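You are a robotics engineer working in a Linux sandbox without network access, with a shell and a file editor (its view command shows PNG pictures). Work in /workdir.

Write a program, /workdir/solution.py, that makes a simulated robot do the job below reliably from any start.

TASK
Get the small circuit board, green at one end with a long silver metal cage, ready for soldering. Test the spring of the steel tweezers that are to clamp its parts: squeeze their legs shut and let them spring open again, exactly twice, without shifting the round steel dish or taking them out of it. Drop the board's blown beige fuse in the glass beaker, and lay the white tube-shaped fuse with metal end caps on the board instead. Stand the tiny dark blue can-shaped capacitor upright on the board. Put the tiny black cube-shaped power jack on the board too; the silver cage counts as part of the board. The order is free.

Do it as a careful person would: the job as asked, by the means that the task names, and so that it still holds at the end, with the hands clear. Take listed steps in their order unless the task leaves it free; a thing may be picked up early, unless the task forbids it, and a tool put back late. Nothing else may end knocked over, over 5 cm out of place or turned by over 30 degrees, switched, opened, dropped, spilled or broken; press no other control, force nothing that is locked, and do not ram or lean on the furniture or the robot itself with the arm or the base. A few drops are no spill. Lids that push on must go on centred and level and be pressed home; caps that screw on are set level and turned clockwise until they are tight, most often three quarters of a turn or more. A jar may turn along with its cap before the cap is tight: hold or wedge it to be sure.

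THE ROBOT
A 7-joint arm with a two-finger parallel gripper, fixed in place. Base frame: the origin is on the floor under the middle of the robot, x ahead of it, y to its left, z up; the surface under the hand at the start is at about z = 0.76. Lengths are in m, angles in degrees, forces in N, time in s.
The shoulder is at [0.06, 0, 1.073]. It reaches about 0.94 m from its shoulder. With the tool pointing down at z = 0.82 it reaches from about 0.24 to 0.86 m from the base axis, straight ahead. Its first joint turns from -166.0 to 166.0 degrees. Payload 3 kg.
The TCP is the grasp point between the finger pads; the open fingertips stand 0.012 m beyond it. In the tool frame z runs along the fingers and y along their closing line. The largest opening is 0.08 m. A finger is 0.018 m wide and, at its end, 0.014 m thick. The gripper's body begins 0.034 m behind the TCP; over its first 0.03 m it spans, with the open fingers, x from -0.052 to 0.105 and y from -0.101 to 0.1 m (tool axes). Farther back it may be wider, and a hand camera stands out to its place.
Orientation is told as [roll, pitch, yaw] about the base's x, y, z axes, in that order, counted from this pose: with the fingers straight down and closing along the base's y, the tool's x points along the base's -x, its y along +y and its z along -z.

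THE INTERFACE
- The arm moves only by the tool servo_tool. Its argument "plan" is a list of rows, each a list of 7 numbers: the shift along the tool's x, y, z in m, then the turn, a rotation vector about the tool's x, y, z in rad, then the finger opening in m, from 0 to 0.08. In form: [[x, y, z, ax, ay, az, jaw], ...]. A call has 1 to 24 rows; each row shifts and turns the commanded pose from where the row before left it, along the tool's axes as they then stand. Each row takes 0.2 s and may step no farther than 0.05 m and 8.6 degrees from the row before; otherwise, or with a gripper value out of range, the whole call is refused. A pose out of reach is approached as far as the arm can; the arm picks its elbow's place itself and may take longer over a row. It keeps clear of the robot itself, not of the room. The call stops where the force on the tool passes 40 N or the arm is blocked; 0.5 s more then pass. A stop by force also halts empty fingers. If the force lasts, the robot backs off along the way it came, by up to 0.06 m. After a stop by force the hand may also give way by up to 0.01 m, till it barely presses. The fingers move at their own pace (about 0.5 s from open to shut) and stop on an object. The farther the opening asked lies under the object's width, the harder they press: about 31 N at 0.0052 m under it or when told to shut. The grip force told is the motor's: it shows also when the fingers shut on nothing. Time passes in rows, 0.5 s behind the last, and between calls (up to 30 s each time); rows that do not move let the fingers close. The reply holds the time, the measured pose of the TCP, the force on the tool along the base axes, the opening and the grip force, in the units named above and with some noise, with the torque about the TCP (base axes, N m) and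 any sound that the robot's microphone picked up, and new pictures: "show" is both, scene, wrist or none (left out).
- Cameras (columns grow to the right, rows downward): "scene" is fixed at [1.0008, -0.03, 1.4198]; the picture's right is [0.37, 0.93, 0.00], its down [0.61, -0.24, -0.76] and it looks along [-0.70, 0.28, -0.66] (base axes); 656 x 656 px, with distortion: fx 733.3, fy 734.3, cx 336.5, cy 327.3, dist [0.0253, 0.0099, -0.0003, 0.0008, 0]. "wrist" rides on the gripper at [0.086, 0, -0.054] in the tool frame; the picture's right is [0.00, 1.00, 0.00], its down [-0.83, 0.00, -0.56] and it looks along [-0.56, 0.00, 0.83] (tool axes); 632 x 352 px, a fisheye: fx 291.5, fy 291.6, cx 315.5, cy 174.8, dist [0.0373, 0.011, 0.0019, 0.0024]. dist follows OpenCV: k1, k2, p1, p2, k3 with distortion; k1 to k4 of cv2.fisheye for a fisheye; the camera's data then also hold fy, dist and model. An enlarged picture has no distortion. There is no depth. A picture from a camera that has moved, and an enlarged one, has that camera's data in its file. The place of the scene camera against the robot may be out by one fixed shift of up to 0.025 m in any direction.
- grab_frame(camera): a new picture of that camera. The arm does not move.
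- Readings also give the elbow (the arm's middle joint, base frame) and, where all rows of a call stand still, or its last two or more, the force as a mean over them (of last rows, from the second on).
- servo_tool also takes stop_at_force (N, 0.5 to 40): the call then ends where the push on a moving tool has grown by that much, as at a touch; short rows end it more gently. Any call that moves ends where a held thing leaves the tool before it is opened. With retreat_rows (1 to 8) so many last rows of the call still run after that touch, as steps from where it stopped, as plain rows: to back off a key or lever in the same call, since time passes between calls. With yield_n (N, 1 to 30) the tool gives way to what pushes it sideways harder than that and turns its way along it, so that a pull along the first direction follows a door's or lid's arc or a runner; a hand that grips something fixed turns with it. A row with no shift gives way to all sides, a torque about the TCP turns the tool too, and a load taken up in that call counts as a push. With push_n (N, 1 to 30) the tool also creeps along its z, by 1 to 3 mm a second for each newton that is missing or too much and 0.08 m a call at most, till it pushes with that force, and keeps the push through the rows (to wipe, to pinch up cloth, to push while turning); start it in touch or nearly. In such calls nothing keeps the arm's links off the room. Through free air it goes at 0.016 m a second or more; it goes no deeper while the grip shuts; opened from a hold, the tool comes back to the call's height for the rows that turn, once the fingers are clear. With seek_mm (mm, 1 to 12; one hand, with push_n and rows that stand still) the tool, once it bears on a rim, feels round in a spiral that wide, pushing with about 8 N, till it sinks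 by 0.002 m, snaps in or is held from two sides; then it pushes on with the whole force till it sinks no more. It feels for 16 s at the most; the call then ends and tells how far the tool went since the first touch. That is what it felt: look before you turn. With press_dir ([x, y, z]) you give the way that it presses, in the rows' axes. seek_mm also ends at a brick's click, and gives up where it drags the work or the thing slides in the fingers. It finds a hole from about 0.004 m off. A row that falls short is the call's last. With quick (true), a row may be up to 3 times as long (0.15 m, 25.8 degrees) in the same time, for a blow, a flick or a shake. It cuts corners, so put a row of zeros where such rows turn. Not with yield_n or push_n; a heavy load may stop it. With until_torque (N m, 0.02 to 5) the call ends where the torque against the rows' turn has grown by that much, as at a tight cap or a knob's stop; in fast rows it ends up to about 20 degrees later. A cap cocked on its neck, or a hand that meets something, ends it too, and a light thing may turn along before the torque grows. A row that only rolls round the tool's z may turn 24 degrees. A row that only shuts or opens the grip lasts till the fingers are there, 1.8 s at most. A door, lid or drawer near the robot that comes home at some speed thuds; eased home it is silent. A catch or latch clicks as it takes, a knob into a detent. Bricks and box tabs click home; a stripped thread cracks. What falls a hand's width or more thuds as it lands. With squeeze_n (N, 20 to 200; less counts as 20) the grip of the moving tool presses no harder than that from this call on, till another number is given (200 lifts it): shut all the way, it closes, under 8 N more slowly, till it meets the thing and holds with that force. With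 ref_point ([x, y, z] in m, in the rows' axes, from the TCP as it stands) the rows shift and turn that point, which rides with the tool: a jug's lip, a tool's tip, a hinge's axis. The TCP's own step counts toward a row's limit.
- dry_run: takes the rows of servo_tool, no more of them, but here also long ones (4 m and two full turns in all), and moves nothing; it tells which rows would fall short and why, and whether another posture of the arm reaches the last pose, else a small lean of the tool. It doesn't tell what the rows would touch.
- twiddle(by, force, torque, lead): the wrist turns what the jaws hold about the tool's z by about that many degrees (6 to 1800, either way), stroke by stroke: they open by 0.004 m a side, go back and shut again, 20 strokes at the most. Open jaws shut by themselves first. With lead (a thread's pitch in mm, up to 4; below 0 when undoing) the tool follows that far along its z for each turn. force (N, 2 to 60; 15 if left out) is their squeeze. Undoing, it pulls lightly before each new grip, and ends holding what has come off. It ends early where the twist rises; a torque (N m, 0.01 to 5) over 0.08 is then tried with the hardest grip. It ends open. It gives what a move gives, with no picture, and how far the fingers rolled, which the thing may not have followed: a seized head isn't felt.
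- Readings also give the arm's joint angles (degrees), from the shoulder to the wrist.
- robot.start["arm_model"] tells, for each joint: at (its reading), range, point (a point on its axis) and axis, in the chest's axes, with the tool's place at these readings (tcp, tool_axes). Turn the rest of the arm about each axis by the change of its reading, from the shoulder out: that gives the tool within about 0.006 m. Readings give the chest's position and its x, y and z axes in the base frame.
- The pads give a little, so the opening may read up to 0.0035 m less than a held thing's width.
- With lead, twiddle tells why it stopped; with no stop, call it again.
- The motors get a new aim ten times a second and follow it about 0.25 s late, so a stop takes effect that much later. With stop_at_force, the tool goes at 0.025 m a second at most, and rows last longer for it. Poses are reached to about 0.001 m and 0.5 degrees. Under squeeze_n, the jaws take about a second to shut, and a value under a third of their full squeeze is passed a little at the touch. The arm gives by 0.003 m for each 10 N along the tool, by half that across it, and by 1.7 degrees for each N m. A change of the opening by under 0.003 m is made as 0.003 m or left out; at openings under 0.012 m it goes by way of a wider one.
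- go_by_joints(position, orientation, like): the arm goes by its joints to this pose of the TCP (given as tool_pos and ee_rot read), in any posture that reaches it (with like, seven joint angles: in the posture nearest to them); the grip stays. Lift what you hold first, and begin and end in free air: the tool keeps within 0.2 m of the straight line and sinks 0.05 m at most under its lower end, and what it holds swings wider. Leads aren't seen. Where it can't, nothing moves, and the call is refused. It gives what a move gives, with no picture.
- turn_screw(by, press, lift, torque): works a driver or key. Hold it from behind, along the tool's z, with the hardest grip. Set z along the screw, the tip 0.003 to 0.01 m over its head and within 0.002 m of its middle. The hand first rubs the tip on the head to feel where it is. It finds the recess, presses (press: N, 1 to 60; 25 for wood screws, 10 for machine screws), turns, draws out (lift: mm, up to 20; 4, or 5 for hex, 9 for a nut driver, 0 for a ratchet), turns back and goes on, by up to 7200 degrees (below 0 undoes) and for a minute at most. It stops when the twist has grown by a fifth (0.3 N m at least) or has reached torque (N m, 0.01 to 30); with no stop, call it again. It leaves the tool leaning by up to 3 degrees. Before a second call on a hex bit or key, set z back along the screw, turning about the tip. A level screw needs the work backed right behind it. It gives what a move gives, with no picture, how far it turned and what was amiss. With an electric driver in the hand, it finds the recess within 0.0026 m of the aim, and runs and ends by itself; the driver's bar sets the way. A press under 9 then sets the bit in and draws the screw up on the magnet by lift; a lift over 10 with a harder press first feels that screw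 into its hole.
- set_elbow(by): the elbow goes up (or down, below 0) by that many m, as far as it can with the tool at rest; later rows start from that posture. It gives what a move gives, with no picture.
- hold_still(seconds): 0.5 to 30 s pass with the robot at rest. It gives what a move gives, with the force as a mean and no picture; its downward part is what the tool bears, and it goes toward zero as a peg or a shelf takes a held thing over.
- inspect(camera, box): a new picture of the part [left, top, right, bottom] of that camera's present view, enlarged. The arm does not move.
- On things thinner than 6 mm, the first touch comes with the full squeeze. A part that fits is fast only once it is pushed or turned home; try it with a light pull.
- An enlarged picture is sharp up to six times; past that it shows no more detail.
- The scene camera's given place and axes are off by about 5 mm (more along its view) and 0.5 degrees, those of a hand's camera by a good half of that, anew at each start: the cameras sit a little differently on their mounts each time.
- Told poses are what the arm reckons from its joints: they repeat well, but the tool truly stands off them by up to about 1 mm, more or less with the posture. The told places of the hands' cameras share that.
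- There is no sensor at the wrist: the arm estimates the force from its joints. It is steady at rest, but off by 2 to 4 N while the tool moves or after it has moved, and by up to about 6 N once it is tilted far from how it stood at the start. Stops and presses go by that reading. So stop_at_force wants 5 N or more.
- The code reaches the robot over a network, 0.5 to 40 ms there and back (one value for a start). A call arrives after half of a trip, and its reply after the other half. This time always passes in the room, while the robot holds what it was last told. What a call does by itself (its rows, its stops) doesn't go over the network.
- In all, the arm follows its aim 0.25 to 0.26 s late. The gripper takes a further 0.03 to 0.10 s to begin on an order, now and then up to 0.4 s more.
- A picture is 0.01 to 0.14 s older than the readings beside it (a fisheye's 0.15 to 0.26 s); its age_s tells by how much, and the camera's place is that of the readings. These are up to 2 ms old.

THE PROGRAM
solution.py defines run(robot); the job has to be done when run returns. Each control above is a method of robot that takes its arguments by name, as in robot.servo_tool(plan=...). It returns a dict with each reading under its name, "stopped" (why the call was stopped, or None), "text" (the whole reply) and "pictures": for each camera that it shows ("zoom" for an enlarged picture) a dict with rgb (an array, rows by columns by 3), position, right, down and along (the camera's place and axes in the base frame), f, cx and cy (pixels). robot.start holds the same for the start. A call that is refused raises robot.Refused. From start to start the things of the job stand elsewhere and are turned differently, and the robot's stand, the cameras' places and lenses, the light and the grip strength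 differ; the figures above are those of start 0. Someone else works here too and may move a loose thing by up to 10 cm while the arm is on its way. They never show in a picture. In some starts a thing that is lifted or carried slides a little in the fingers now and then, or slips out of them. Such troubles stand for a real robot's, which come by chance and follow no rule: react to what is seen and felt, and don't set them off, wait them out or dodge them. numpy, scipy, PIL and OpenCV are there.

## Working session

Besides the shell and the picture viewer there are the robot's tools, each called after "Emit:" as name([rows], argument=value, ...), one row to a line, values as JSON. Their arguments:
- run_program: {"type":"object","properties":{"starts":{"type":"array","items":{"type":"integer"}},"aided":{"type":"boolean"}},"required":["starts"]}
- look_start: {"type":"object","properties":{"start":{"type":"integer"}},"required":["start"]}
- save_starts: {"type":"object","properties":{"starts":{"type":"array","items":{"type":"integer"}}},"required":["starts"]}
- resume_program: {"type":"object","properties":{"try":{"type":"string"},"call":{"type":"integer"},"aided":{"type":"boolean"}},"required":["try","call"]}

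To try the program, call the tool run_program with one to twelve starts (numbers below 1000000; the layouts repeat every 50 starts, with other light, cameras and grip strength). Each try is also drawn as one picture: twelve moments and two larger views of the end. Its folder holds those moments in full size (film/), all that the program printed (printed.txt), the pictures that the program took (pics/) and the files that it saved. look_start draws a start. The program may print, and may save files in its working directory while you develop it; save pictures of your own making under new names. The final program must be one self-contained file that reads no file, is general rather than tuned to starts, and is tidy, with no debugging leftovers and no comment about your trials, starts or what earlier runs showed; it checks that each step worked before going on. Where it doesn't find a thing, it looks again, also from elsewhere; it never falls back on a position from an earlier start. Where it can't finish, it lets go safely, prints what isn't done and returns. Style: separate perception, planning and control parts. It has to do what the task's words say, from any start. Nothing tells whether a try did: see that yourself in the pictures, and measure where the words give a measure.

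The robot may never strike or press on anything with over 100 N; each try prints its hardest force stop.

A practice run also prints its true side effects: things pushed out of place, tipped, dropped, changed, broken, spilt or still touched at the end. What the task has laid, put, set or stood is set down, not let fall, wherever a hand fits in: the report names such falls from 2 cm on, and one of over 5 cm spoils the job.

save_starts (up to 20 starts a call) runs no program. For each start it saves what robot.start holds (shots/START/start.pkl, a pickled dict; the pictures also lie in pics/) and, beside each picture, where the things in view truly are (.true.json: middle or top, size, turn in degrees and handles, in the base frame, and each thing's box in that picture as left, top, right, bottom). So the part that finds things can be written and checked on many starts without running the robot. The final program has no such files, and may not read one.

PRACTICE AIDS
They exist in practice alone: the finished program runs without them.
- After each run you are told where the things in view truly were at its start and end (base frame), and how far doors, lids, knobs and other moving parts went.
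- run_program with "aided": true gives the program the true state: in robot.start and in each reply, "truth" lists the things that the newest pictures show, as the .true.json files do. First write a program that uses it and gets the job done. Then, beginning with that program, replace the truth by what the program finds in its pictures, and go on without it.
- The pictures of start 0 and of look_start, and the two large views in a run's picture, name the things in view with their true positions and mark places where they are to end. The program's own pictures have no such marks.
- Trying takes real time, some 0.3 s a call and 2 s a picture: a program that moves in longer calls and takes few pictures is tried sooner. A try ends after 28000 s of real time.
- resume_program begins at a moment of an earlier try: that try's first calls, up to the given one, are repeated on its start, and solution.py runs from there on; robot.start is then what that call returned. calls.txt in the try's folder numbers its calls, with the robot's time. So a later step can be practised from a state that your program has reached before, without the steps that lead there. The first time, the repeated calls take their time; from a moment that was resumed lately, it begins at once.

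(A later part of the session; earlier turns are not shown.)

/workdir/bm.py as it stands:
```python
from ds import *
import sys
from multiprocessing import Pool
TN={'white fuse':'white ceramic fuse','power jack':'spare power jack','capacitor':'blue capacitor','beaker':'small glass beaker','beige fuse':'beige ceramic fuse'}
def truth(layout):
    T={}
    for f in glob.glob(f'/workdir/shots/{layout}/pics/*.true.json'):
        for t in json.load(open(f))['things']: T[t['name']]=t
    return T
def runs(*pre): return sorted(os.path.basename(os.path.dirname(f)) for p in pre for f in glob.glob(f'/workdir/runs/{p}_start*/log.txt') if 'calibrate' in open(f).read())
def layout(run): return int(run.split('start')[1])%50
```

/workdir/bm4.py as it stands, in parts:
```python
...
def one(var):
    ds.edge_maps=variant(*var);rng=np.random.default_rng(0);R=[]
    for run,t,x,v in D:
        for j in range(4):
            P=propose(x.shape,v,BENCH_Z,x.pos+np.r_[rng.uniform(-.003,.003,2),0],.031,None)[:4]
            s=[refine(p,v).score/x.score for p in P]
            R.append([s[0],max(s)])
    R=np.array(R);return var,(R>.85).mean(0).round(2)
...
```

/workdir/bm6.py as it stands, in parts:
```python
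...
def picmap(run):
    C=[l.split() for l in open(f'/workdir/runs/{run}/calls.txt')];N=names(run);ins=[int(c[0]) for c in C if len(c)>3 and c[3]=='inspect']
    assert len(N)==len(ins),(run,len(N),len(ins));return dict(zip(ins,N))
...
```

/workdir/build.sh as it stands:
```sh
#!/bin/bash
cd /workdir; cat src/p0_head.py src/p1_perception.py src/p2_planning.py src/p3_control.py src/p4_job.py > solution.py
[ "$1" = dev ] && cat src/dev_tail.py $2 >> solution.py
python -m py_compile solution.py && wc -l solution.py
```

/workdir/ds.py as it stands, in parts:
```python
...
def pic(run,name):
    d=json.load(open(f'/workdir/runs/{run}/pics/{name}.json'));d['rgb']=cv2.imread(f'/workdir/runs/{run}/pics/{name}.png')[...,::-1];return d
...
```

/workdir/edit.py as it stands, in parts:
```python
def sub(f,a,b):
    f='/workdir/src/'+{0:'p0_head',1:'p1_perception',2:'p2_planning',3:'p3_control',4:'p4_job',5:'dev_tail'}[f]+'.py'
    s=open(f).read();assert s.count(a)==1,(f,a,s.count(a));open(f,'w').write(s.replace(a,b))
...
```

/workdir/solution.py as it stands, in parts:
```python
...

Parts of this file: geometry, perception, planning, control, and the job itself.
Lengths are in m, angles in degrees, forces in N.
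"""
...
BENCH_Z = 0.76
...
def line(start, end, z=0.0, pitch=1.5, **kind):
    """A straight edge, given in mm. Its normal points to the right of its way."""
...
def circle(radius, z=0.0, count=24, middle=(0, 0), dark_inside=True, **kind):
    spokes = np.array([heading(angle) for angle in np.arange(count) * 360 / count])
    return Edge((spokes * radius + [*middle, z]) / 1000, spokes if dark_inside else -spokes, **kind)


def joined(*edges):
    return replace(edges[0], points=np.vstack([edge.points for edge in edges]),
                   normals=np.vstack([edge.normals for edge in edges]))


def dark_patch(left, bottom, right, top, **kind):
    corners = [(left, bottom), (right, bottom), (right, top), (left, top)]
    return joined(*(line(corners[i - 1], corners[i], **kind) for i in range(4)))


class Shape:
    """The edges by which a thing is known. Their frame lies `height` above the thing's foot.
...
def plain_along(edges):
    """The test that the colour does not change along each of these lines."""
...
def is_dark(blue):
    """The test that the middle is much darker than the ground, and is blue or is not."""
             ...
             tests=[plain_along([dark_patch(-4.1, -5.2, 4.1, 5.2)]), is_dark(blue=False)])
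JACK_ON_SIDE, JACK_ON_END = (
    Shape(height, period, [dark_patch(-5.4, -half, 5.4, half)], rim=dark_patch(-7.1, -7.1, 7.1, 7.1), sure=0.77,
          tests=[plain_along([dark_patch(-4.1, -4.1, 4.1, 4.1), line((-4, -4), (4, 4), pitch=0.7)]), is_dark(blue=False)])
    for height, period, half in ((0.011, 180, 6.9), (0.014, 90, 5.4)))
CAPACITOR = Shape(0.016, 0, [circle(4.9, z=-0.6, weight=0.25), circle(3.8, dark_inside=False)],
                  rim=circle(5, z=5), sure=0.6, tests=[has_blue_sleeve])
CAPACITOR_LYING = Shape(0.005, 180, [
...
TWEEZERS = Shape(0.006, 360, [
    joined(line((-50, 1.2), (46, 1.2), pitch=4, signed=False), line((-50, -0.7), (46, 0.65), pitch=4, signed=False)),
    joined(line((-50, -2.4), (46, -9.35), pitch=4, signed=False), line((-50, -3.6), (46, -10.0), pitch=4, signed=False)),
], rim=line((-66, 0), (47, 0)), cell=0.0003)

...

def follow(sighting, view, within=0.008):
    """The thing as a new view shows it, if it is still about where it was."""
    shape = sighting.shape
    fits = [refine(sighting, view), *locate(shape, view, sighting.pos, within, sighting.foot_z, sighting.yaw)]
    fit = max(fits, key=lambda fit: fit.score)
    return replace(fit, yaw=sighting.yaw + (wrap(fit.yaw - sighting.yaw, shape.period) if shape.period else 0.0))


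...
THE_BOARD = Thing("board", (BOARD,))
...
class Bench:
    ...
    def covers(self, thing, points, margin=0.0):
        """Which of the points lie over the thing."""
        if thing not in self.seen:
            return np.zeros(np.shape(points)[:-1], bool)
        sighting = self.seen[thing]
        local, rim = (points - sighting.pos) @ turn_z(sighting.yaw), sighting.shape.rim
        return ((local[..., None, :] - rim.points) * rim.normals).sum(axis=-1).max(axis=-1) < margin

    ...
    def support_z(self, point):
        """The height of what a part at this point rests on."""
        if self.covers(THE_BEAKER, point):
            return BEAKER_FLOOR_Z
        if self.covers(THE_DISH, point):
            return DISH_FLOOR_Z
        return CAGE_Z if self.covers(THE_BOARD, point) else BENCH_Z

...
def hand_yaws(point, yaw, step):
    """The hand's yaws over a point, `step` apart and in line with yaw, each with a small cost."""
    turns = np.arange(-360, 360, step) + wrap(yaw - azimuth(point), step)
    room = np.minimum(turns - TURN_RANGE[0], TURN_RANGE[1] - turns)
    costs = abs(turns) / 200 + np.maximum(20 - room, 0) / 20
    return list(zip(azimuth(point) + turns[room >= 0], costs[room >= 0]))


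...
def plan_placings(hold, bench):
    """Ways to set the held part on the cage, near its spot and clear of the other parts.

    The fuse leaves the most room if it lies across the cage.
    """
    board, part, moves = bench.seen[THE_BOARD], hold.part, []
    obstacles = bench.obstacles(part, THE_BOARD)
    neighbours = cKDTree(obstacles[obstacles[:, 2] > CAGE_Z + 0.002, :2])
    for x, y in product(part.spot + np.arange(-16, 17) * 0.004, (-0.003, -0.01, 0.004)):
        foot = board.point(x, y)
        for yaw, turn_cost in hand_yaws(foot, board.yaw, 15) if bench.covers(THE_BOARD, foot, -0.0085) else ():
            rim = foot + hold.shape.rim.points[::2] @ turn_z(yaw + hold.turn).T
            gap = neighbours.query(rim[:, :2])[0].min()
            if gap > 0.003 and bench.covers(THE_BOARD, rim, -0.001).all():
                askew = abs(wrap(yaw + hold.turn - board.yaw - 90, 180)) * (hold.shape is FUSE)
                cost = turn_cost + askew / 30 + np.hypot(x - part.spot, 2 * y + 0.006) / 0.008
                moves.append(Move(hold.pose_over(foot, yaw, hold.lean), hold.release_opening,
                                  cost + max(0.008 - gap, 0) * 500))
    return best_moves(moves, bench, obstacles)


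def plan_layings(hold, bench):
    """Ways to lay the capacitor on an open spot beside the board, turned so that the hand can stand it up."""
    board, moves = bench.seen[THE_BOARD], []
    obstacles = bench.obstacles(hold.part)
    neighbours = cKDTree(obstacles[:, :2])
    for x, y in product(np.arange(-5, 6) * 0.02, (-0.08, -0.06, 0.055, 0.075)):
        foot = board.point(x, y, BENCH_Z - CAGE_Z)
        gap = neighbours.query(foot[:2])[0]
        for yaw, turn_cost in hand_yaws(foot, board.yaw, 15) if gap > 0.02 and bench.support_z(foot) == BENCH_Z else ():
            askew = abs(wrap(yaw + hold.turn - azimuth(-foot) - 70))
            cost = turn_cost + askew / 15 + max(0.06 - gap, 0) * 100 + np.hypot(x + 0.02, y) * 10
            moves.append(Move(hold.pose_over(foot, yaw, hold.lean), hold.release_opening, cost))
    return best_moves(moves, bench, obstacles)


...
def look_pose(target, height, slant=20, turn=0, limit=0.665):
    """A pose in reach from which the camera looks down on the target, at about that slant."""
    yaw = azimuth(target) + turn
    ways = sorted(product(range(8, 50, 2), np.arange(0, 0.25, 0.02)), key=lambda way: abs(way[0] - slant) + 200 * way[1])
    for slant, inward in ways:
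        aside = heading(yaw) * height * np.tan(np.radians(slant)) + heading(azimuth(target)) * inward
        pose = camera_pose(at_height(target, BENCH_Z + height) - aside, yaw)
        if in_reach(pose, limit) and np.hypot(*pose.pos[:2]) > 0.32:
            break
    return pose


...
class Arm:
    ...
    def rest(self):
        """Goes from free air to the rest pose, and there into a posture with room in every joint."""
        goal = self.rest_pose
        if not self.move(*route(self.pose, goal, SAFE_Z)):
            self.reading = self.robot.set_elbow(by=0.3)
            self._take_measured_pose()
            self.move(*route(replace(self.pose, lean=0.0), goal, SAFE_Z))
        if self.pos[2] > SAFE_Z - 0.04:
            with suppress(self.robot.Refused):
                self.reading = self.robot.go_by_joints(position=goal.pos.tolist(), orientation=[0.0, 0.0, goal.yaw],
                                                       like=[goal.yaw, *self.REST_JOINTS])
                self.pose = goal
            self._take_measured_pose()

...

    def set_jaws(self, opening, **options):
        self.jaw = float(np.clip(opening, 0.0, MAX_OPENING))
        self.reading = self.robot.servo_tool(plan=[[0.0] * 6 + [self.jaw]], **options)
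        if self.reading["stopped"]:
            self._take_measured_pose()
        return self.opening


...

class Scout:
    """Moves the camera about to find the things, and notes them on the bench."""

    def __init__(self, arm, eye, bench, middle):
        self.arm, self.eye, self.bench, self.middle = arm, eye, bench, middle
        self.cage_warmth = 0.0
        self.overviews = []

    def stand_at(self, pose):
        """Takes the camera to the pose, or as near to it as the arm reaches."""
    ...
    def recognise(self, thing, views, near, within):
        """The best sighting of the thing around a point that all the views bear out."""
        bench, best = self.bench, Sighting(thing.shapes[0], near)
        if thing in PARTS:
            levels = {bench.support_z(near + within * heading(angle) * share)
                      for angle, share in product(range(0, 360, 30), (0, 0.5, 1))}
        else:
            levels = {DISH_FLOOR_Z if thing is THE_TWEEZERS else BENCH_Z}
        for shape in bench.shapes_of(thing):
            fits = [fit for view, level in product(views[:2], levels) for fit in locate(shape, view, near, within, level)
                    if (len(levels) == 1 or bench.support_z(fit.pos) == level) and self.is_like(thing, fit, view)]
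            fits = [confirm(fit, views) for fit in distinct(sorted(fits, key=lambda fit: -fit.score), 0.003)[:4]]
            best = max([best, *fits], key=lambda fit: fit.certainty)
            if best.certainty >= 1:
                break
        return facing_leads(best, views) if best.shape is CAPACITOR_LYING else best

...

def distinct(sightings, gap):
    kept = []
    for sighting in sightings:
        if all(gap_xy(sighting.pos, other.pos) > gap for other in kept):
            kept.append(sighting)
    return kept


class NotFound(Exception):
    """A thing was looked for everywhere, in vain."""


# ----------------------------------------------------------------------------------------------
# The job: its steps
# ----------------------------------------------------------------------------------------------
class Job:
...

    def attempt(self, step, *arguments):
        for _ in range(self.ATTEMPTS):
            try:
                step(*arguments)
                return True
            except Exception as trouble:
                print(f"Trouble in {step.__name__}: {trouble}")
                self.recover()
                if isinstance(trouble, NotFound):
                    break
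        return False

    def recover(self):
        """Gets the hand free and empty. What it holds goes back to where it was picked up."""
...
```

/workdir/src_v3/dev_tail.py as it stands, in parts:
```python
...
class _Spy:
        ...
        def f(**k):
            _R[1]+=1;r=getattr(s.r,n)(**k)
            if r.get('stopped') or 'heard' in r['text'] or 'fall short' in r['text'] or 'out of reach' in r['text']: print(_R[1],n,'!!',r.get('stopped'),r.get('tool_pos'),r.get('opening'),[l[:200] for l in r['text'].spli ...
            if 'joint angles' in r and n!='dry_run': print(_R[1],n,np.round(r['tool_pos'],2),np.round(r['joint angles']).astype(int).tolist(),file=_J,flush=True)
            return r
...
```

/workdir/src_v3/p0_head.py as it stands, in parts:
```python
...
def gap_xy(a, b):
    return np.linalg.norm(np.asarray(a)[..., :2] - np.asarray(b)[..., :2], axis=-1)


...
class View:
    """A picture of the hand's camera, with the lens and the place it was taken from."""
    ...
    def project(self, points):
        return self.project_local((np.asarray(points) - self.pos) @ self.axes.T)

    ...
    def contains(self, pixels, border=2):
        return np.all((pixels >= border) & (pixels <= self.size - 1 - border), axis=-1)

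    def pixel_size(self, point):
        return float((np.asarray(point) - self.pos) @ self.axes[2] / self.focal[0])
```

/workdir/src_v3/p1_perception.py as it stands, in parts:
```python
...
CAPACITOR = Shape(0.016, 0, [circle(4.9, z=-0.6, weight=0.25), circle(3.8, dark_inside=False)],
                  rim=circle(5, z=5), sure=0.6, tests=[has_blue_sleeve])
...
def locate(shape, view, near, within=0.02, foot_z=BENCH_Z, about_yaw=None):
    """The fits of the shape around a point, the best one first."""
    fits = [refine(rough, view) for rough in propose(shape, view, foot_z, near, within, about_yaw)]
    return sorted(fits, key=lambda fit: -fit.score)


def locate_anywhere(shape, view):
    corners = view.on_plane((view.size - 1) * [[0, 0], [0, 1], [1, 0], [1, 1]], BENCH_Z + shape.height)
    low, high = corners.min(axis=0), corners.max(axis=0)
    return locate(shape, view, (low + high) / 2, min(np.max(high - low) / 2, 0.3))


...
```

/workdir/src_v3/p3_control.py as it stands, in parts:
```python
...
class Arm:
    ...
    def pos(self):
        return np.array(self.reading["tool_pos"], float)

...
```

```bash
cd /workdir; echo inspect; grep -h -B1 "is_in_place capacitor -> True" runs/02[2-8]_*/log.txt | grep recognise | sed -E 's/.*sc ([0-9.]+).*/\1/' | sort -n | head -20 | tr '\n' ' '; echo; grep -h "glance" runs/028_*/log.txt | head -3; grep -h "follow" runs/028_start73/log.txt | sed -n 1,5p; cat src/dev_tail.py; cat bm6.py | head -30
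```

```text
inspect
0.65 0.70 0.74 0.80 0.80 0.83 0.84 0.84 0.85 0.86 0.86 0.87 0.87 0.87 0.88 0.88 0.88 0.88 0.88 0.89 
   follow S([0.6039 0.1738 0.781 ] yaw 314.9 sc 0.82) d [-0.3  0.5]
   follow S([0.6038 0.1739 0.781 ] yaw 315.0 sc 0.89) d [-0.5  0.6]
   follow S([0.604  0.1739 0.781 ] yaw 314.3 sc 0.85) d [-0.3  0.5]
   follow S([0.3786 0.4276 0.7692] yaw 134.8 sc 0.83) d [-0.   0.5]
   follow S([0.3786 0.4273 0.7692] yaw 134.9 sc 0.86) d [-0.1 -0.3]


import sys, time as _t, traceback as _tb, functools as _f
_LOG=open('log.txt','w');_J=open('joints.txt','w');_R=[None,0]
def _fmt(x):
    if isinstance(x,Sighting): return 'S(%s yaw %.1f sc %.2f)%s'%(np.round(x.pos,4),x.yaw,x.score,''.join(' '+n for n in ('JACK_ON_SIDE','JACK_ON_END','CAPACITOR_LYING') if globals().get(n) is x.shape))
    if isinstance(x,Thing): return x.name
    if isinstance(x,Hold): return 'H(%s %s)'%(x.part.name,np.round(x.foot,4))
    if isinstance(x,Move): return 'M(%s yaw %.0f lean %.0f open %.4f cost %.2f %s)'%(np.round(x.pose.pos,4),x.pose.yaw,x.pose.lean,x.opening,x.cost,x.grip.angle if x.grip else '')
    if isinstance(x,Pose): return 'P(%s %.0f %.0f)'%(np.round(x.pos,4),x.yaw,x.lean)
    if isinstance(x,np.ndarray): return str(np.round(x,4)) if x.size<8 else str(x.shape)
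    if isinstance(x,(float,np.floating)): return '%.4f'%x
    if isinstance(x,(list,tuple)): return '['+', '.join(map(_fmt,x[:2]))+']'
    if isinstance(x,(View,Bench)) or callable(x): return '.'
    return str(x)
def _wrap(f,method=True):
    @_f.wraps(f)
    def g(*a,**k):
        try: r=f(*a,**k)
        except Exception as e:
            print(_R[1],f.__name__,'RAISED',repr(e),'' if isinstance(e,(Setback,NotFound)) else _tb.format_exc(),file=_LOG,flush=True);raise
        print(_R[1],f.__name__,*map(_fmt,a[method:]),'->',_fmt(r),file=_LOG,flush=True);return r
    return g
for _c,_ns in ((Scout,'scan hints'),(Job,'choose approach pick_up is_in_place recover'),(Arm,'set_jaws lower_onto rest')):
    for _n in _ns.split(): setattr(_c,_n,_wrap(getattr(_c,_n)))
for _n in ['calibrate']: globals()[_n]=_wrap(globals()[_n],False)
import pickle as _pk
def _dump(f):
    @_f.wraps(f)
    def g(*a):
        b=a[-1];_pk.dump(dict(seen={t.name:(x.pos,x.yaw,x.score,t.shapes.index(x.shape)) for t,x in b.seen.items()},clutter=b.clutter.astype('f4'),args=[x.name if isinstance(x,Thing) else _fmt(x) for x in a[:-1]]),open('bench_%03d_%s.pkl'%(_R[1],f.__name__),'wb'));return f(*a)
    return g
for _n in [n for n in globals() if n.startswith('plan_')]: globals()[_n]=_dump(globals()[_n])
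_cal=calibrate
def calibrate(board,views,fv):
    print('fingers',[(round(follow(*p,.01).score,2),np.round(((follow(*p,.01).pos-p[0].pos)@turn_z(p[0].yaw))[:2]*1e3,1).tolist()) for p in fv],file=_LOG);return _cal(board,views,fv)
_fol=follow
def follow(s,v,*a):
    r=_fol(s,v,*a)
    if _tb.extract_stack(limit=2)[0].name=='glance': print('   refollow',_fmt(r),'d',np.round((r.pos-s.pos)[:2]*1e3,1),file=_LOG)
    return r
_ref=refine
def refine(s,v):
    r=_ref(s,v)
    if sys._getframe(1).f_code.co_name in ('is_still_there','glance'): print('   follow',_fmt(r),'d',np.round((r.pos-s.pos)[:2]*1e3,1),file=_LOG)
    return r
_rec=Scout.recognise
def _r(self,t,*a):
    r=_rec(self,t,*a)
    if r.certainty<1.08 or _tb.extract_stack(limit=2)[0].name=='inspect': print('   recognise',t.name,_fmt(r),file=_LOG)
    return r
Scout.recognise=_r
class _Spy:
    def __init__(s,r): s.r=r;s.start=r.start;s.Refused=r.Refused
    def __getattr__(s,n):
        def f(**k):
            _R[1]+=1;r=getattr(s.r,n)(**k)
            if r.get('stopped') or 'heard' in r['text'] or 'fall short' in r['text'] or 'out of reach' in r['text']: print(_R[1],n,'!!',r.get('stopped'),r.get('tool_pos'),r.get('opening'),[l[:200] for l in r['text'].split('\n') if 'heard' in l or 'short' in l][:2],file=_LOG,flush=True)
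            if 'joint angles' in r and n!='dry_run': print(_R[1],n,np.round(r['tool_pos'],2),np.round(r['joint angles']).astype(int).tolist(),file=_J,flush=True)
            return r
        return f
_run=run
def run(robot):
    t=_t.time();_run(_Spy(robot));print('real',round(_t.time()-t),'cpu',round(_t.process_time()),'calls',_R[1],file=_LOG,flush=True)
# collect true close-up sightings: for each logged sighting, the pictures of the calls just before it
from bm import *
cv2.setNumThreads(1)
def picmap(run):
    C=[l.split() for l in open(f'/workdir/runs/{run}/calls.txt')];N=names(run);ins=[int(c[0]) for c in C if len(c)>3 and c[3]=='inspect']
    assert len(N)==len(ins),(run,len(N),len(ins));return dict(zip(ins,N))
def closeups(run):
    L=open(f'/workdir/runs/{run}/log.txt').read().split('\n');pm=picmap(run);K=np.array(sorted(pm));f=lambda s:np.array(s.split(),float);out=[];buf=[]
    for i,l in enumerate(L):
        m=re.match(r'(\d+) scan (.*?) \[.*S\(\[(.*?)\] yaw (\S+) sc ([\d.]+)',l)
        if m: out+=[(run,'scan',m[2],pm[k],f(m[3]),float(m[4])) for k in K[K<=int(m[1])][-4:]]
        m=re.match(r'(\d+) is_in_place (.*?) -> True',l)
        if m:
            r=re.search(r'S\(\[(.*?)\] yaw (\S+)',L[i-1]);out+=[(run,'check',m[2],pm[k],f(r[1]),float(r[2])) for k in K[K<=int(m[1])][-2:]]
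        m=re.match(r'\s+follow S\(\[(.*?)\] yaw (\S+)',l)
        if m: buf.append((f(m[1]),float(m[2])))
        m=re.match(r'(\d+) approach (.*?) \. ->',l)
        if m:
            n=3 if m[2] in('board','beaker') else 2
            out+=[(run,'glance%d'%j,m[2],pm[k],*b) for j,(k,b) in enumerate(zip(K[K<=int(m[1])][-n:],buf[-n:]))];buf=[]
    return out
def load_close(*things):
    for run in runs('011','014'):
        mount=runinfo(run)[0]
        for r,kind,name,n,p,y in closeups(run):
            if name in things and not(name=='board' and int(n.split('_')[0])<45): yield run,kind,name,Sighting(THINGS[name].shapes[0],p,y),View(pic(run,n),mount)
if __name__=='__main__':
    from bm5 import *
    import collections;np.set_printoptions(precision=2,suppress=True,linewidth=170);F=collections.defaultdict(list)
    for run,kind,name,x,v in load_close('capacitor','white fuse','beige fuse'):
```

View /workdir/runs/028_start73/film.png

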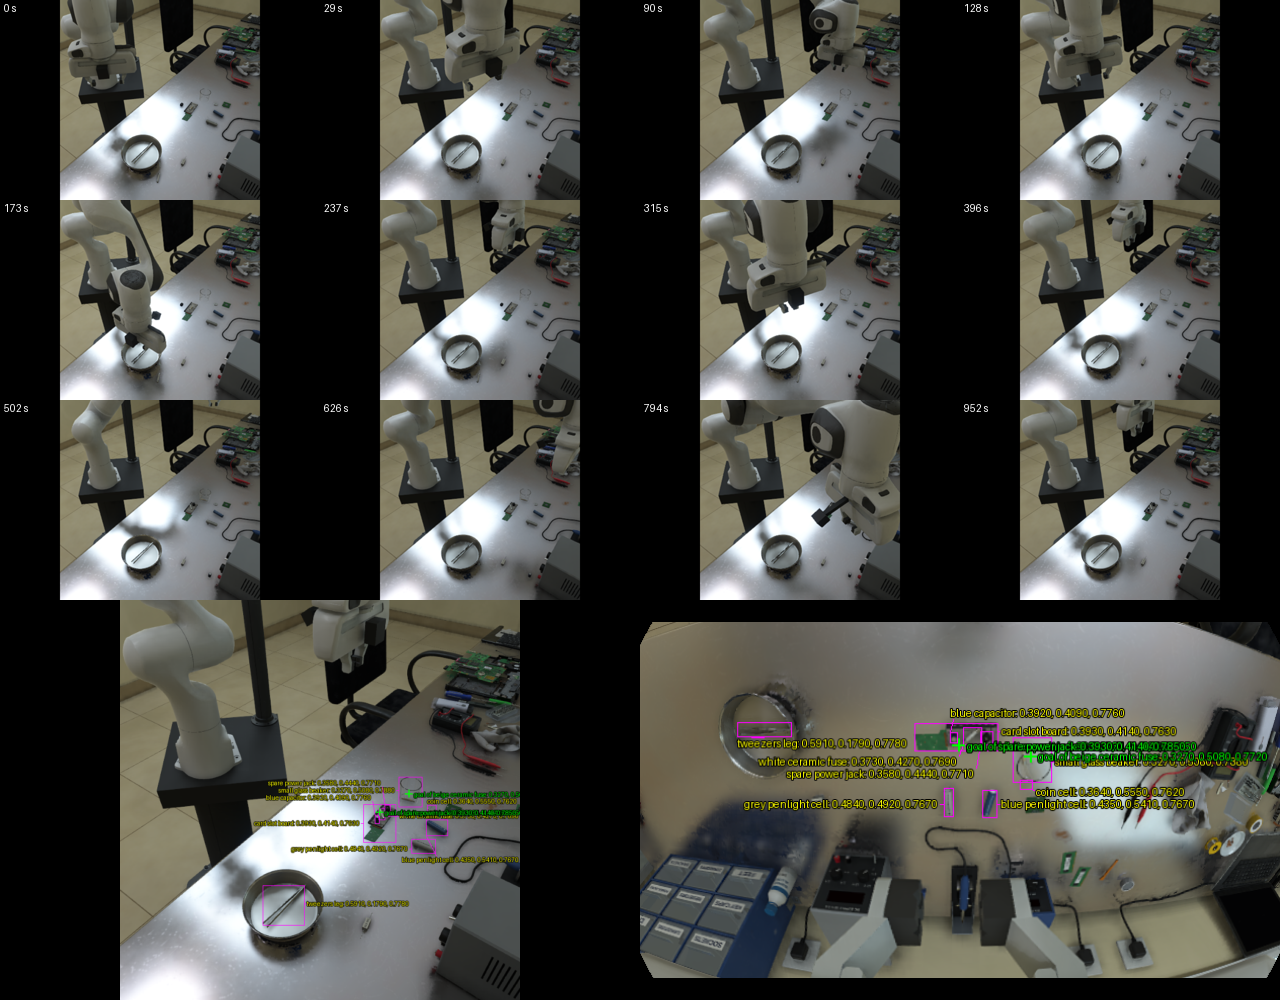

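```bash
cd /workdir; cat bm.py | head -40; cat > t26.py <<'E'
from bm6 import *
run='028_start73';pm=picmap(run);p=np.array([0.7196,0.4005,0.776]);tiles=[]
for k in sorted(pm):
    if k<30 or 286<k<307:
        v=View(pic(run,pm[k]));px=v.project(p)
        if v.contains(px,10):
            fits=locate(CAPACITOR,v,p,0.012);al=sorted(locate_anywhere(CAPACITOR,v),key=lambda f:-f.score*f.calm)
            print(k,np.round(px),round(fits[0].score,2) if fits else None,[(np.round(f.pos[:2],3).tolist(),round(f.score,2),round(f.calm,2)) for f in al if gap_xy(f.pos,p)<0.012], round(v.pixel_size(p)*1e3,2))
            x,y=px.astype(int);im=cv2.copyMakeBorder(v.rgb,50,50,50,50,0)[y:y+100,x:x+100];tiles.append(cv2.resize(im,(300,300),interpolation=cv2.INTER_CUBIC))
q=np.array([-0.3243,0.9089,0.776]);k=max(k for k in pm if k<=251);v=View(pic(run,pm[k]));x,y=v.project(q).astype(int);tiles.append(cv2.resize(cv2.copyMakeBorder(v.rgb,50,50,50,50,0)[y:y+100,x:x+100],(300,300),interpolation=cv2.INTER_CUBIC))
cv2.imwrite('v/a.png',np.hstack(tiles[:4]+tiles[-1:])[...,::-1])
E
python t26.py
```

```text
from ds import *
import sys
from multiprocessing import Pool
TN={'white fuse':'white ceramic fuse','power jack':'spare power jack','capacitor':'blue capacitor','beaker':'small glass beaker','beige fuse':'beige ceramic fuse'}
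def truth(layout):
    T={}
    for f in glob.glob(f'/workdir/shots/{layout}/pics/*.true.json'):
        for t in json.load(open(f))['things']: T[t['name']]=t
    return T
def runs(*pre): return sorted(os.path.basename(os.path.dirname(f)) for p in pre for f in glob.glob(f'/workdir/runs/{p}_start*/log.txt') if 'calibrate' in open(f).read())
def layout(run): return int(run.split('start')[1])%50
17 [447. 421.] 0.36 [([0.716, 0.396], np.float64(0.27), 0.69)] 0.73
304 [446. 426.] 0.45 [([0.719, 0.397], np.float64(0.44), 0.62), ([0.715, 0.396], np.float64(0.32), 0.69), ([0.717, 0.404], np.float64(0.34), 0.65)] 0.73
```

View /workdir/v/a.png

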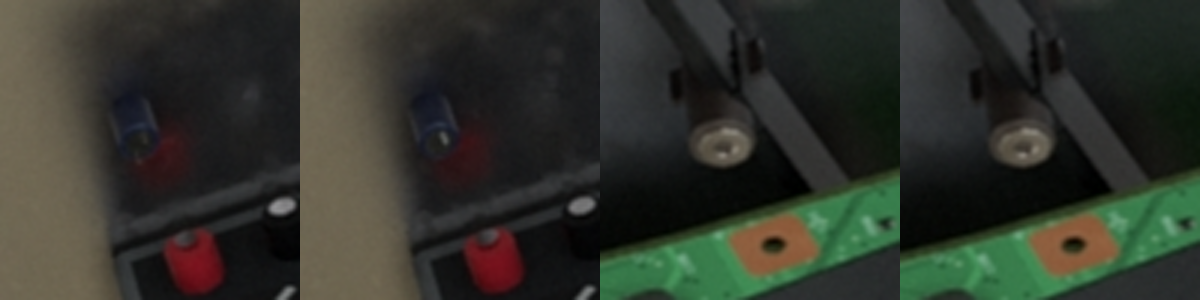

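```bash
cd /workdir; grep -h "follow S(\[[^]]* 0.776 *\]" runs/02[2-8]_*/log.txt | sed -E 's/ *(re)?(follow).*sc ([0-9.]+).*/\3 \1\2/' | sort -n | head -24 | tr '\n' ';'; echo; grep -h "follow S(\[[^]]* 0.776 *\]" runs/02[2-8]_*/log.txt | wc -l;  grep "recognise capacitor" runs/02[2-8]_*/log.txt | grep -v LYING | awk '{s=$NF+0; if(s>0.45 && s<0.78) print}' | cut -c1-150
```

```text
0.04 follow;0.05 follow;0.06 follow;0.08 follow;0.09 follow;0.09 follow;0.10 follow;0.10 follow;0.10 follow;0.12 refollow;0.13 follow;0.13 refollow;0.13 refollow;0.16 follow;0.21 refollow;0.21 refollow;0.22 follow;0.22 refollow;0.23 refollow;0.25 refollow;0.29 follow;0.30 refollow;0.33 follow;0.33 follow;
118
runs/028_start70/log.txt:   recognise capacitor S([0.3571 0.3737 0.782 ] yaw -0.0 sc 0.70)
runs/028_start73/log.txt:   recognise capacitor S([-0.3243  0.9089  0.776 ] yaw -0.0 sc 0.60)
runs/028_start73/log.txt:   recognise capacitor S([-0.3243  0.9089  0.776 ] yaw -0.0 sc 0.61)
runs/028_start73/log.txt:   recognise capacitor S([-0.3245  0.9093  0.776 ] yaw 0.0 sc 0.61)
runs/028_start73/log.txt:   recognise capacitor S([-0.3243  0.9091  0.776 ] yaw 0.0 sc 0.62)
runs/028_start76/log.txt:   recognise capacitor S([0.5626 0.0603 0.782 ] yaw 0.0 sc 0.65)
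runs/028_start76/log.txt:   recognise capacitor S([0.5628 0.0602 0.782 ] yaw 0.0 sc 0.74)
```

```bash
cd /workdir; grep "follow S(\[[^]]* 0.776 *\]" runs/02[478]_*/log.txt | sed -E 's/runs.//; s/.log.txt: */ /' | awk '{for(i=1;i<=NF;i++) if($i=="sc") s=$(i+1); if(s<0.75) print}' | cut -c1-140; grep -l "Lost sight" runs/02[478]_*/printed.txt | xargs grep "Lost"
```

```text
024_start62 follow S([0.6871 0.4228 0.776 ] yaw 0.0 sc 0.16) d [-0.1 -0.4]
024_start62 refollow S([0.6926 0.4228 0.776 ] yaw 0.0 sc 0.34) d [ 5.4 -0.4]
024_start62 follow S([0.6882 0.4235 0.776 ] yaw -0.0 sc 0.13) d [1.1 0.2]
024_start62 refollow S([0.6916 0.4219 0.776 ] yaw -0.0 sc 0.13) d [ 4.5 -1.4]
024_start62 follow S([0.6871 0.4228 0.776 ] yaw -0.0 sc 0.05) d [-0.1 -0.5]
024_start62 refollow S([0.6942 0.4259 0.776 ] yaw -0.0 sc 0.43) d [7.1 2.6]
024_start67 follow S([0.6557 0.3743 0.776 ] yaw 0.0 sc 0.72) d [ 0.2 -0.2]
024_start67 follow S([0.6563 0.3742 0.776 ] yaw 0.0 sc 0.54) d [ 0.6 -0.1]
024_start67 refollow S([0.6563 0.3742 0.776 ] yaw 0.0 sc 0.54) d [ 0.6 -0.1]
027_start23 follow S([0.7181 0.4014 0.776 ] yaw -0.0 sc 0.10) d [-0.3 -0.8]
027_start23 refollow S([0.7188 0.4038 0.776 ] yaw -0.0 sc 0.25) d [0.5 1.7]
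027_start23 follow S([0.7182 0.4015 0.776 ] yaw -0.0 sc 0.09) d [-0.1 -0.7]
027_start23 refollow S([0.7204 0.4079 0.776 ] yaw -0.0 sc 0.21) d [2.2 5.7]
027_start23 follow S([0.7182 0.402  0.776 ] yaw -0.0 sc 0.04) d [-0.  -0.3]
027_start23 refollow S([0.7133 0.4039 0.776 ] yaw -0.0 sc 0.12) d [-5.   1.7]
027_start27 follow S([ 0.7281 -0.2272  0.776 ] yaw -0.0 sc 0.29) d [-0.  -0.9]
027_start27 refollow S([ 0.7297 -0.2266  0.776 ] yaw -0.0 sc 0.37) d [ 1.5 -0.3]
027_start27 follow S([ 0.7291 -0.2264  0.776 ] yaw 0.0 sc 0.06) d [0.9 0. ]
027_start27 refollow S([ 0.7297 -0.2268  0.776 ] yaw 0.0 sc 0.40) d [ 1.5 -0.4]
027_start27 follow S([ 0.729  -0.2263  0.776 ] yaw 0.0 sc 0.08) d [0.8 0.2]
027_start27 refollow S([ 0.7307 -0.2267  0.776 ] yaw 0.0 sc 0.22) d [ 2.5 -0.3]
028_start73 follow S([0.7195 0.4014 0.776 ] yaw -0.0 sc 0.09) d [-0.2  0.9]
028_start73 refollow S([0.7197 0.4092 0.776 ] yaw -0.0 sc 0.21) d [0.  8.6]
028_start73 follow S([0.7189 0.3996 0.776 ] yaw -0.0 sc 0.10) d [-0.6 -0.8]
028_start73 refollow S([0.724  0.4083 0.776 ] yaw -0.0 sc 0.23) d [4.5 7.8]
028_start73 follow S([0.719  0.4003 0.776 ] yaw -0.0 sc 0.10) d [-0.5 -0.2]
028_start73 refollow S([0.7144 0.4033 0.776 ] yaw -0.0 sc 0.13) d [-5.   2.8]
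028_start77 follow S([ 0.7284 -0.2253  0.776 ] yaw -0.0 sc 0.72) d [-0.2  0.2]
028_start77 follow S([ 0.7281 -0.2255  0.776 ] yaw -0.0 sc 0.22) d [-0.3 -0.2]
028_start77 refollow S([ 0.7348 -0.2278  0.776 ] yaw -0.0 sc 0.30) d [ 6.4 -2.5]
028_start77 follow S([ 0.7283 -0.2254  0.776 ] yaw -0.0 sc 0.67) d [-0.3  0.2]
028_start77 refollow S([ 0.7283 -0.2254  0.776 ] yaw -0.0 sc 0.67) d [-0.3  0.2]
028_start77 follow S([ 0.7283 -0.2254  0.776 ] yaw -0.0 sc 0.33) d [-0.1  0. ]
028_start77 refollow S([ 0.7283 -0.2254  0.776 ] yaw -0.0 sc 0.33) d [-0.1  0. ]
runs/024_start108/printed.txt:Lost sight of the white fuse; looking again.
runs/024_start108/printed.txt:Lost sight of the capacitor; looking again.
runs/024_start152/printed.txt:Lost sight of the power jack; looking again.
runs/024_start62/printed.txt:Lost sight of the capacitor; looking again.
runs/024_start67/printed.txt:Lost sight of the white fuse; looking again.
runs/027_start23/printed.txt:Lost sight of the capacitor; looking again.
runs/027_start27/printed.txt:Lost sight of the capacitor; looking again.
runs/028_start73/printed.txt:Lost sight of the capacitor; looking again.
runs/028_start77/printed.txt:Lost sight of the capacitor; looking again.
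```

```bash
cd /workdir; cat edit.py; cat > e1.py <<'E'
from edit import *
sub(1,'rim=circle(5, z=5), sure=0.6, tests','rim=circle(5, z=5), sure=0.65, tests')
sub(1,'''JACK_ON_SIDE, JACK_ON_END = (
    Shape(height, period, [dark_patch(-5.4, -half, 5.4, half)], rim=dark_patch(-7.1, -7.1, 7.1, 7.1), sure=0.77,
          tests=[plain_along([dark_patch(-4.1, -4.1, 4.1, 4.1), line((-4, -4), (4, 4), pitch=0.7)]), is_dark(blue=False)])
''','''JACK_FLANK = [dark_patch(-4.1, -4.1, 4.1, 4.1), line((-4, -4), (4, 4), pitch=0.7)]
JACK_ON_SIDE, JACK_ON_END = (
    Shape(height, period, [dark_patch(-5.4, -half, 5.4, half)], rim=dark_patch(-7.1, -7.1, 7.1, 7.1), sure=0.77,
          tests=[plain_along(JACK_FLANK), is_dark(blue=False)])
''')
sub(1,'''    joined(line((-50, 1.2), (46, 1.2), pitch=4, signed=False), line((-50, -0.7), (46, 0.65), pitch=4, signed=False)),
    joined(line((-50, -2.4), (46, -9.35), pitch=4, signed=False), line((-50, -3.6), (46, -10.0), pitch=4, signed=False)),
''','''    joined(*(line((-50, back), (46, tip), pitch=4, signed=False) for back, tip in leg))
    for leg in (((1.2, 1.2), (-0.7, 0.65)), ((-2.4, -9.35), (-3.6, -10.0)))
''')
sub(2,'''    ways = sorted(product(range(8, 50, 2), np.arange(0, 0.25, 0.02)), key=lambda way: abs(way[0] - slant) + 200 * way[1])
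    for slant, inward in ways:
''','''    ways = product(range(8, 50, 2), np.arange(0, 0.25, 0.02))
    for slant, inward in sorted(ways, key=lambda way: abs(way[0] - slant) + 200 * way[1]):
''')
sub(2,'''        for yaw, turn_cost in hand_yaws(foot, board.yaw, 15) if bench.covers(THE_BOARD, foot, -0.0085) else ():
''','''        if not bench.covers(THE_BOARD, foot, -0.0085):
            continue
        for yaw, turn_cost in hand_yaws(foot, board.yaw, 15):
''')
sub(2,'''        for yaw, turn_cost in hand_yaws(foot, board.yaw, 15) if gap > 0.02 and bench.support_z(foot) == BENCH_Z else ():
''','''        if gap <= 0.02 or bench.support_z(foot) != BENCH_Z:
            continue
        for yaw, turn_cost in hand_yaws(foot, board.yaw, 15):
''')
sub(3,'''    def set_jaws(self, opening, **options):
''','''    def set_jaws(self, opening):
''')
sub(3,'''plan=[[0.0] * 6 + [self.jaw]], **options)''','''plan=[[0.0] * 6 + [self.jaw]])''')
sub(4,'''            fits = [fit for view, level in product(views[:2], levels) for fit in locate(shape, view, near, within, level)
''','''            fits = [fit for view, level in product(views[:2], levels)
                    for fit in locate(shape, view, near, within, level)
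''')
sub(4,'''def distinct(sightings, gap):
    kept = []
    for sighting in sightings:
        if all(gap_xy(sighting.pos, other.pos) > gap for other in kept):
            kept.append(sighting)
    return kept


class NotFound(Exception):
    """A thing was looked for everywhere, in vain."""


''','')
sub(4,'''class Scout:
''','''class NotFound(Exception):
    """A thing was looked for everywhere, in vain."""


class Scout:
''')
sub(1,'''def follow(sighting, view, within=0.008):
''','''def distinct(sightings, gap):
    """The sightings without those that lie within gap of an earlier one."""
    kept = []
    for sighting in sightings:
        if all(gap_xy(sighting.pos, other.pos) > gap for other in kept):
            kept.append(sighting)
    return kept


def follow(sighting, view, within=0.008):
''')
sub(4,'''                self.recover()
                if isinstance''','''                with suppress(self.robot.Refused):
                    self.recover()
                if isinstance''')
sub(4,'''    def attempt(self, step, *arguments):
''','''    def attempt(self, step, *arguments):
        """Tries a step until it works, and frees the hand after each failure. Tells whether it worked."""
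''')
sub(0,'''Parts of this file: geometry, perception, planning, control, and the job itself.
''','''The hand's camera surveys the bench and finds each thing by the edges of its known shape. Views taken
side by side tell what stands around it, and the hand's pose is planned clear of that. The tweezers are
squeezed twice where they lie, the beige fuse is dropped in the beaker, and the white fuse, the power
jack and the capacitor are set on the board's cage. Each step is checked, and tried again if it failed.

Parts of this file: geometry, perception, planning, control, and the job itself.
''')
E
python e1.py && ./build.sh && awk 'length>120{print FILENAME": "FNR": "length}' solution.py
cat > lint.py <<'E'
import ast,collections,re
src=open('solution.py').read();t=ast.parse(src)
words=collections.Counter(re.findall(r'[A-Za-z_]\w*',src))
for n in ast.walk(t):
    names=[]
    if isinstance(n,(ast.FunctionDef,ast.ClassDef)): names=[n.name]
    if isinstance(n,(ast.Import,ast.ImportFrom)): names=[a.asname or a.name for a in n.names]
    if isinstance(n,ast.Name) and isinstance(n.ctx,ast.Store): names=[n.id]
    if isinstance(n,ast.Attribute) and isinstance(n.ctx,ast.Store): names=[n.attr]
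    for x in names:
        if words[x]<2 and not x.startswith('__'): print('once',x,n.lineno)
    if isinstance(n,ast.FunctionDef):
        loads={m.id for m in ast.walk(n) if isinstance(m,ast.Name) and isinstance(m.ctx,ast.Load)}
        for a in n.args.args:
            if a.arg not in loads and a.arg!='self': print('unused arg',n.name,a.arg)
        for m in ast.walk(n):
            if isinstance(m,ast.Name) and isinstance(m.ctx,ast.Store) and m.id not in loads and m.id!='_': print('unused local',n.name,m.id)
attrs_l={m.attr for m in ast.walk(t) if isinstance(m,ast.Attribute) and isinstance(m.ctx,ast.Load)}
for m in ast.walk(t):
    if isinstance(m,ast.Attribute) and isinstance(m.ctx,ast.Store) and m.attr not in attrs_l: print('unused attr',m.attr)
E
python lint.py; grep -n "^ *#" solution.py | grep -v -- "-----"
```

```text
def sub(f,a,b):
    f='/workdir/src/'+{0:'p0_head',1:'p1_perception',2:'p2_planning',3:'p3_control',4:'p4_job',5:'dev_tail'}[f]+'.py'
    s=open(f).read();assert s.count(a)==1,(f,a,s.count(a));open(f,'w').write(s.replace(a,b))
def between(f,a,b,new):
    f='/workdir/src/'+{0:'p0_head',1:'p1_perception',2:'p2_planning',3:'p3_control',4:'p4_job',5:'dev_tail'}[f]+'.py'
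    s=open(f).read();assert s.count(a)==1,(f,a,s.count(a));i=s.index(a);j=s.index(b,i) if b else len(s);open(f,'w').write(s[:i]+new+s[j:])
1685 solution.py
31:# Geometry
143:# Perception: what the things look like
349:# The frame of the tweezers lies where their legs meet when shut, with x toward their tips.
357:# Perception: finding shapes in pictures
569:# Perception: what stands in the way
650:# Planning: the things of the job and what is known of them
782:# Planning: where the hand can go
792:# The hand as boxes in the tool frame: low corner, high corner, and the room wanted around it.
1085:# Control
1239:# The job: looking for things
1403:            # Their long edges do not tell the place along them.
1424:# The job: its steps
```

```bash
cd /workdir; cat src_v3/p0_head.py src_v3/p1_perception.py > /tmp/old.py; python - <<'E'
import sys;sys.path.insert(0,'/tmp');import old,solution as s,numpy as np
for n in ('TWEEZERS','JACK_ON_SIDE','JACK_ON_END'): print(n,np.allclose(getattr(old,n).points,getattr(s,n).points),(getattr(old,n).edge_of==getattr(s,n).edge_of).all())
E
./build.sh dev
```

```text
TWEEZERS True True
JACK_ON_SIDE True True
JACK_ON_END True True
1749 solution.py
```

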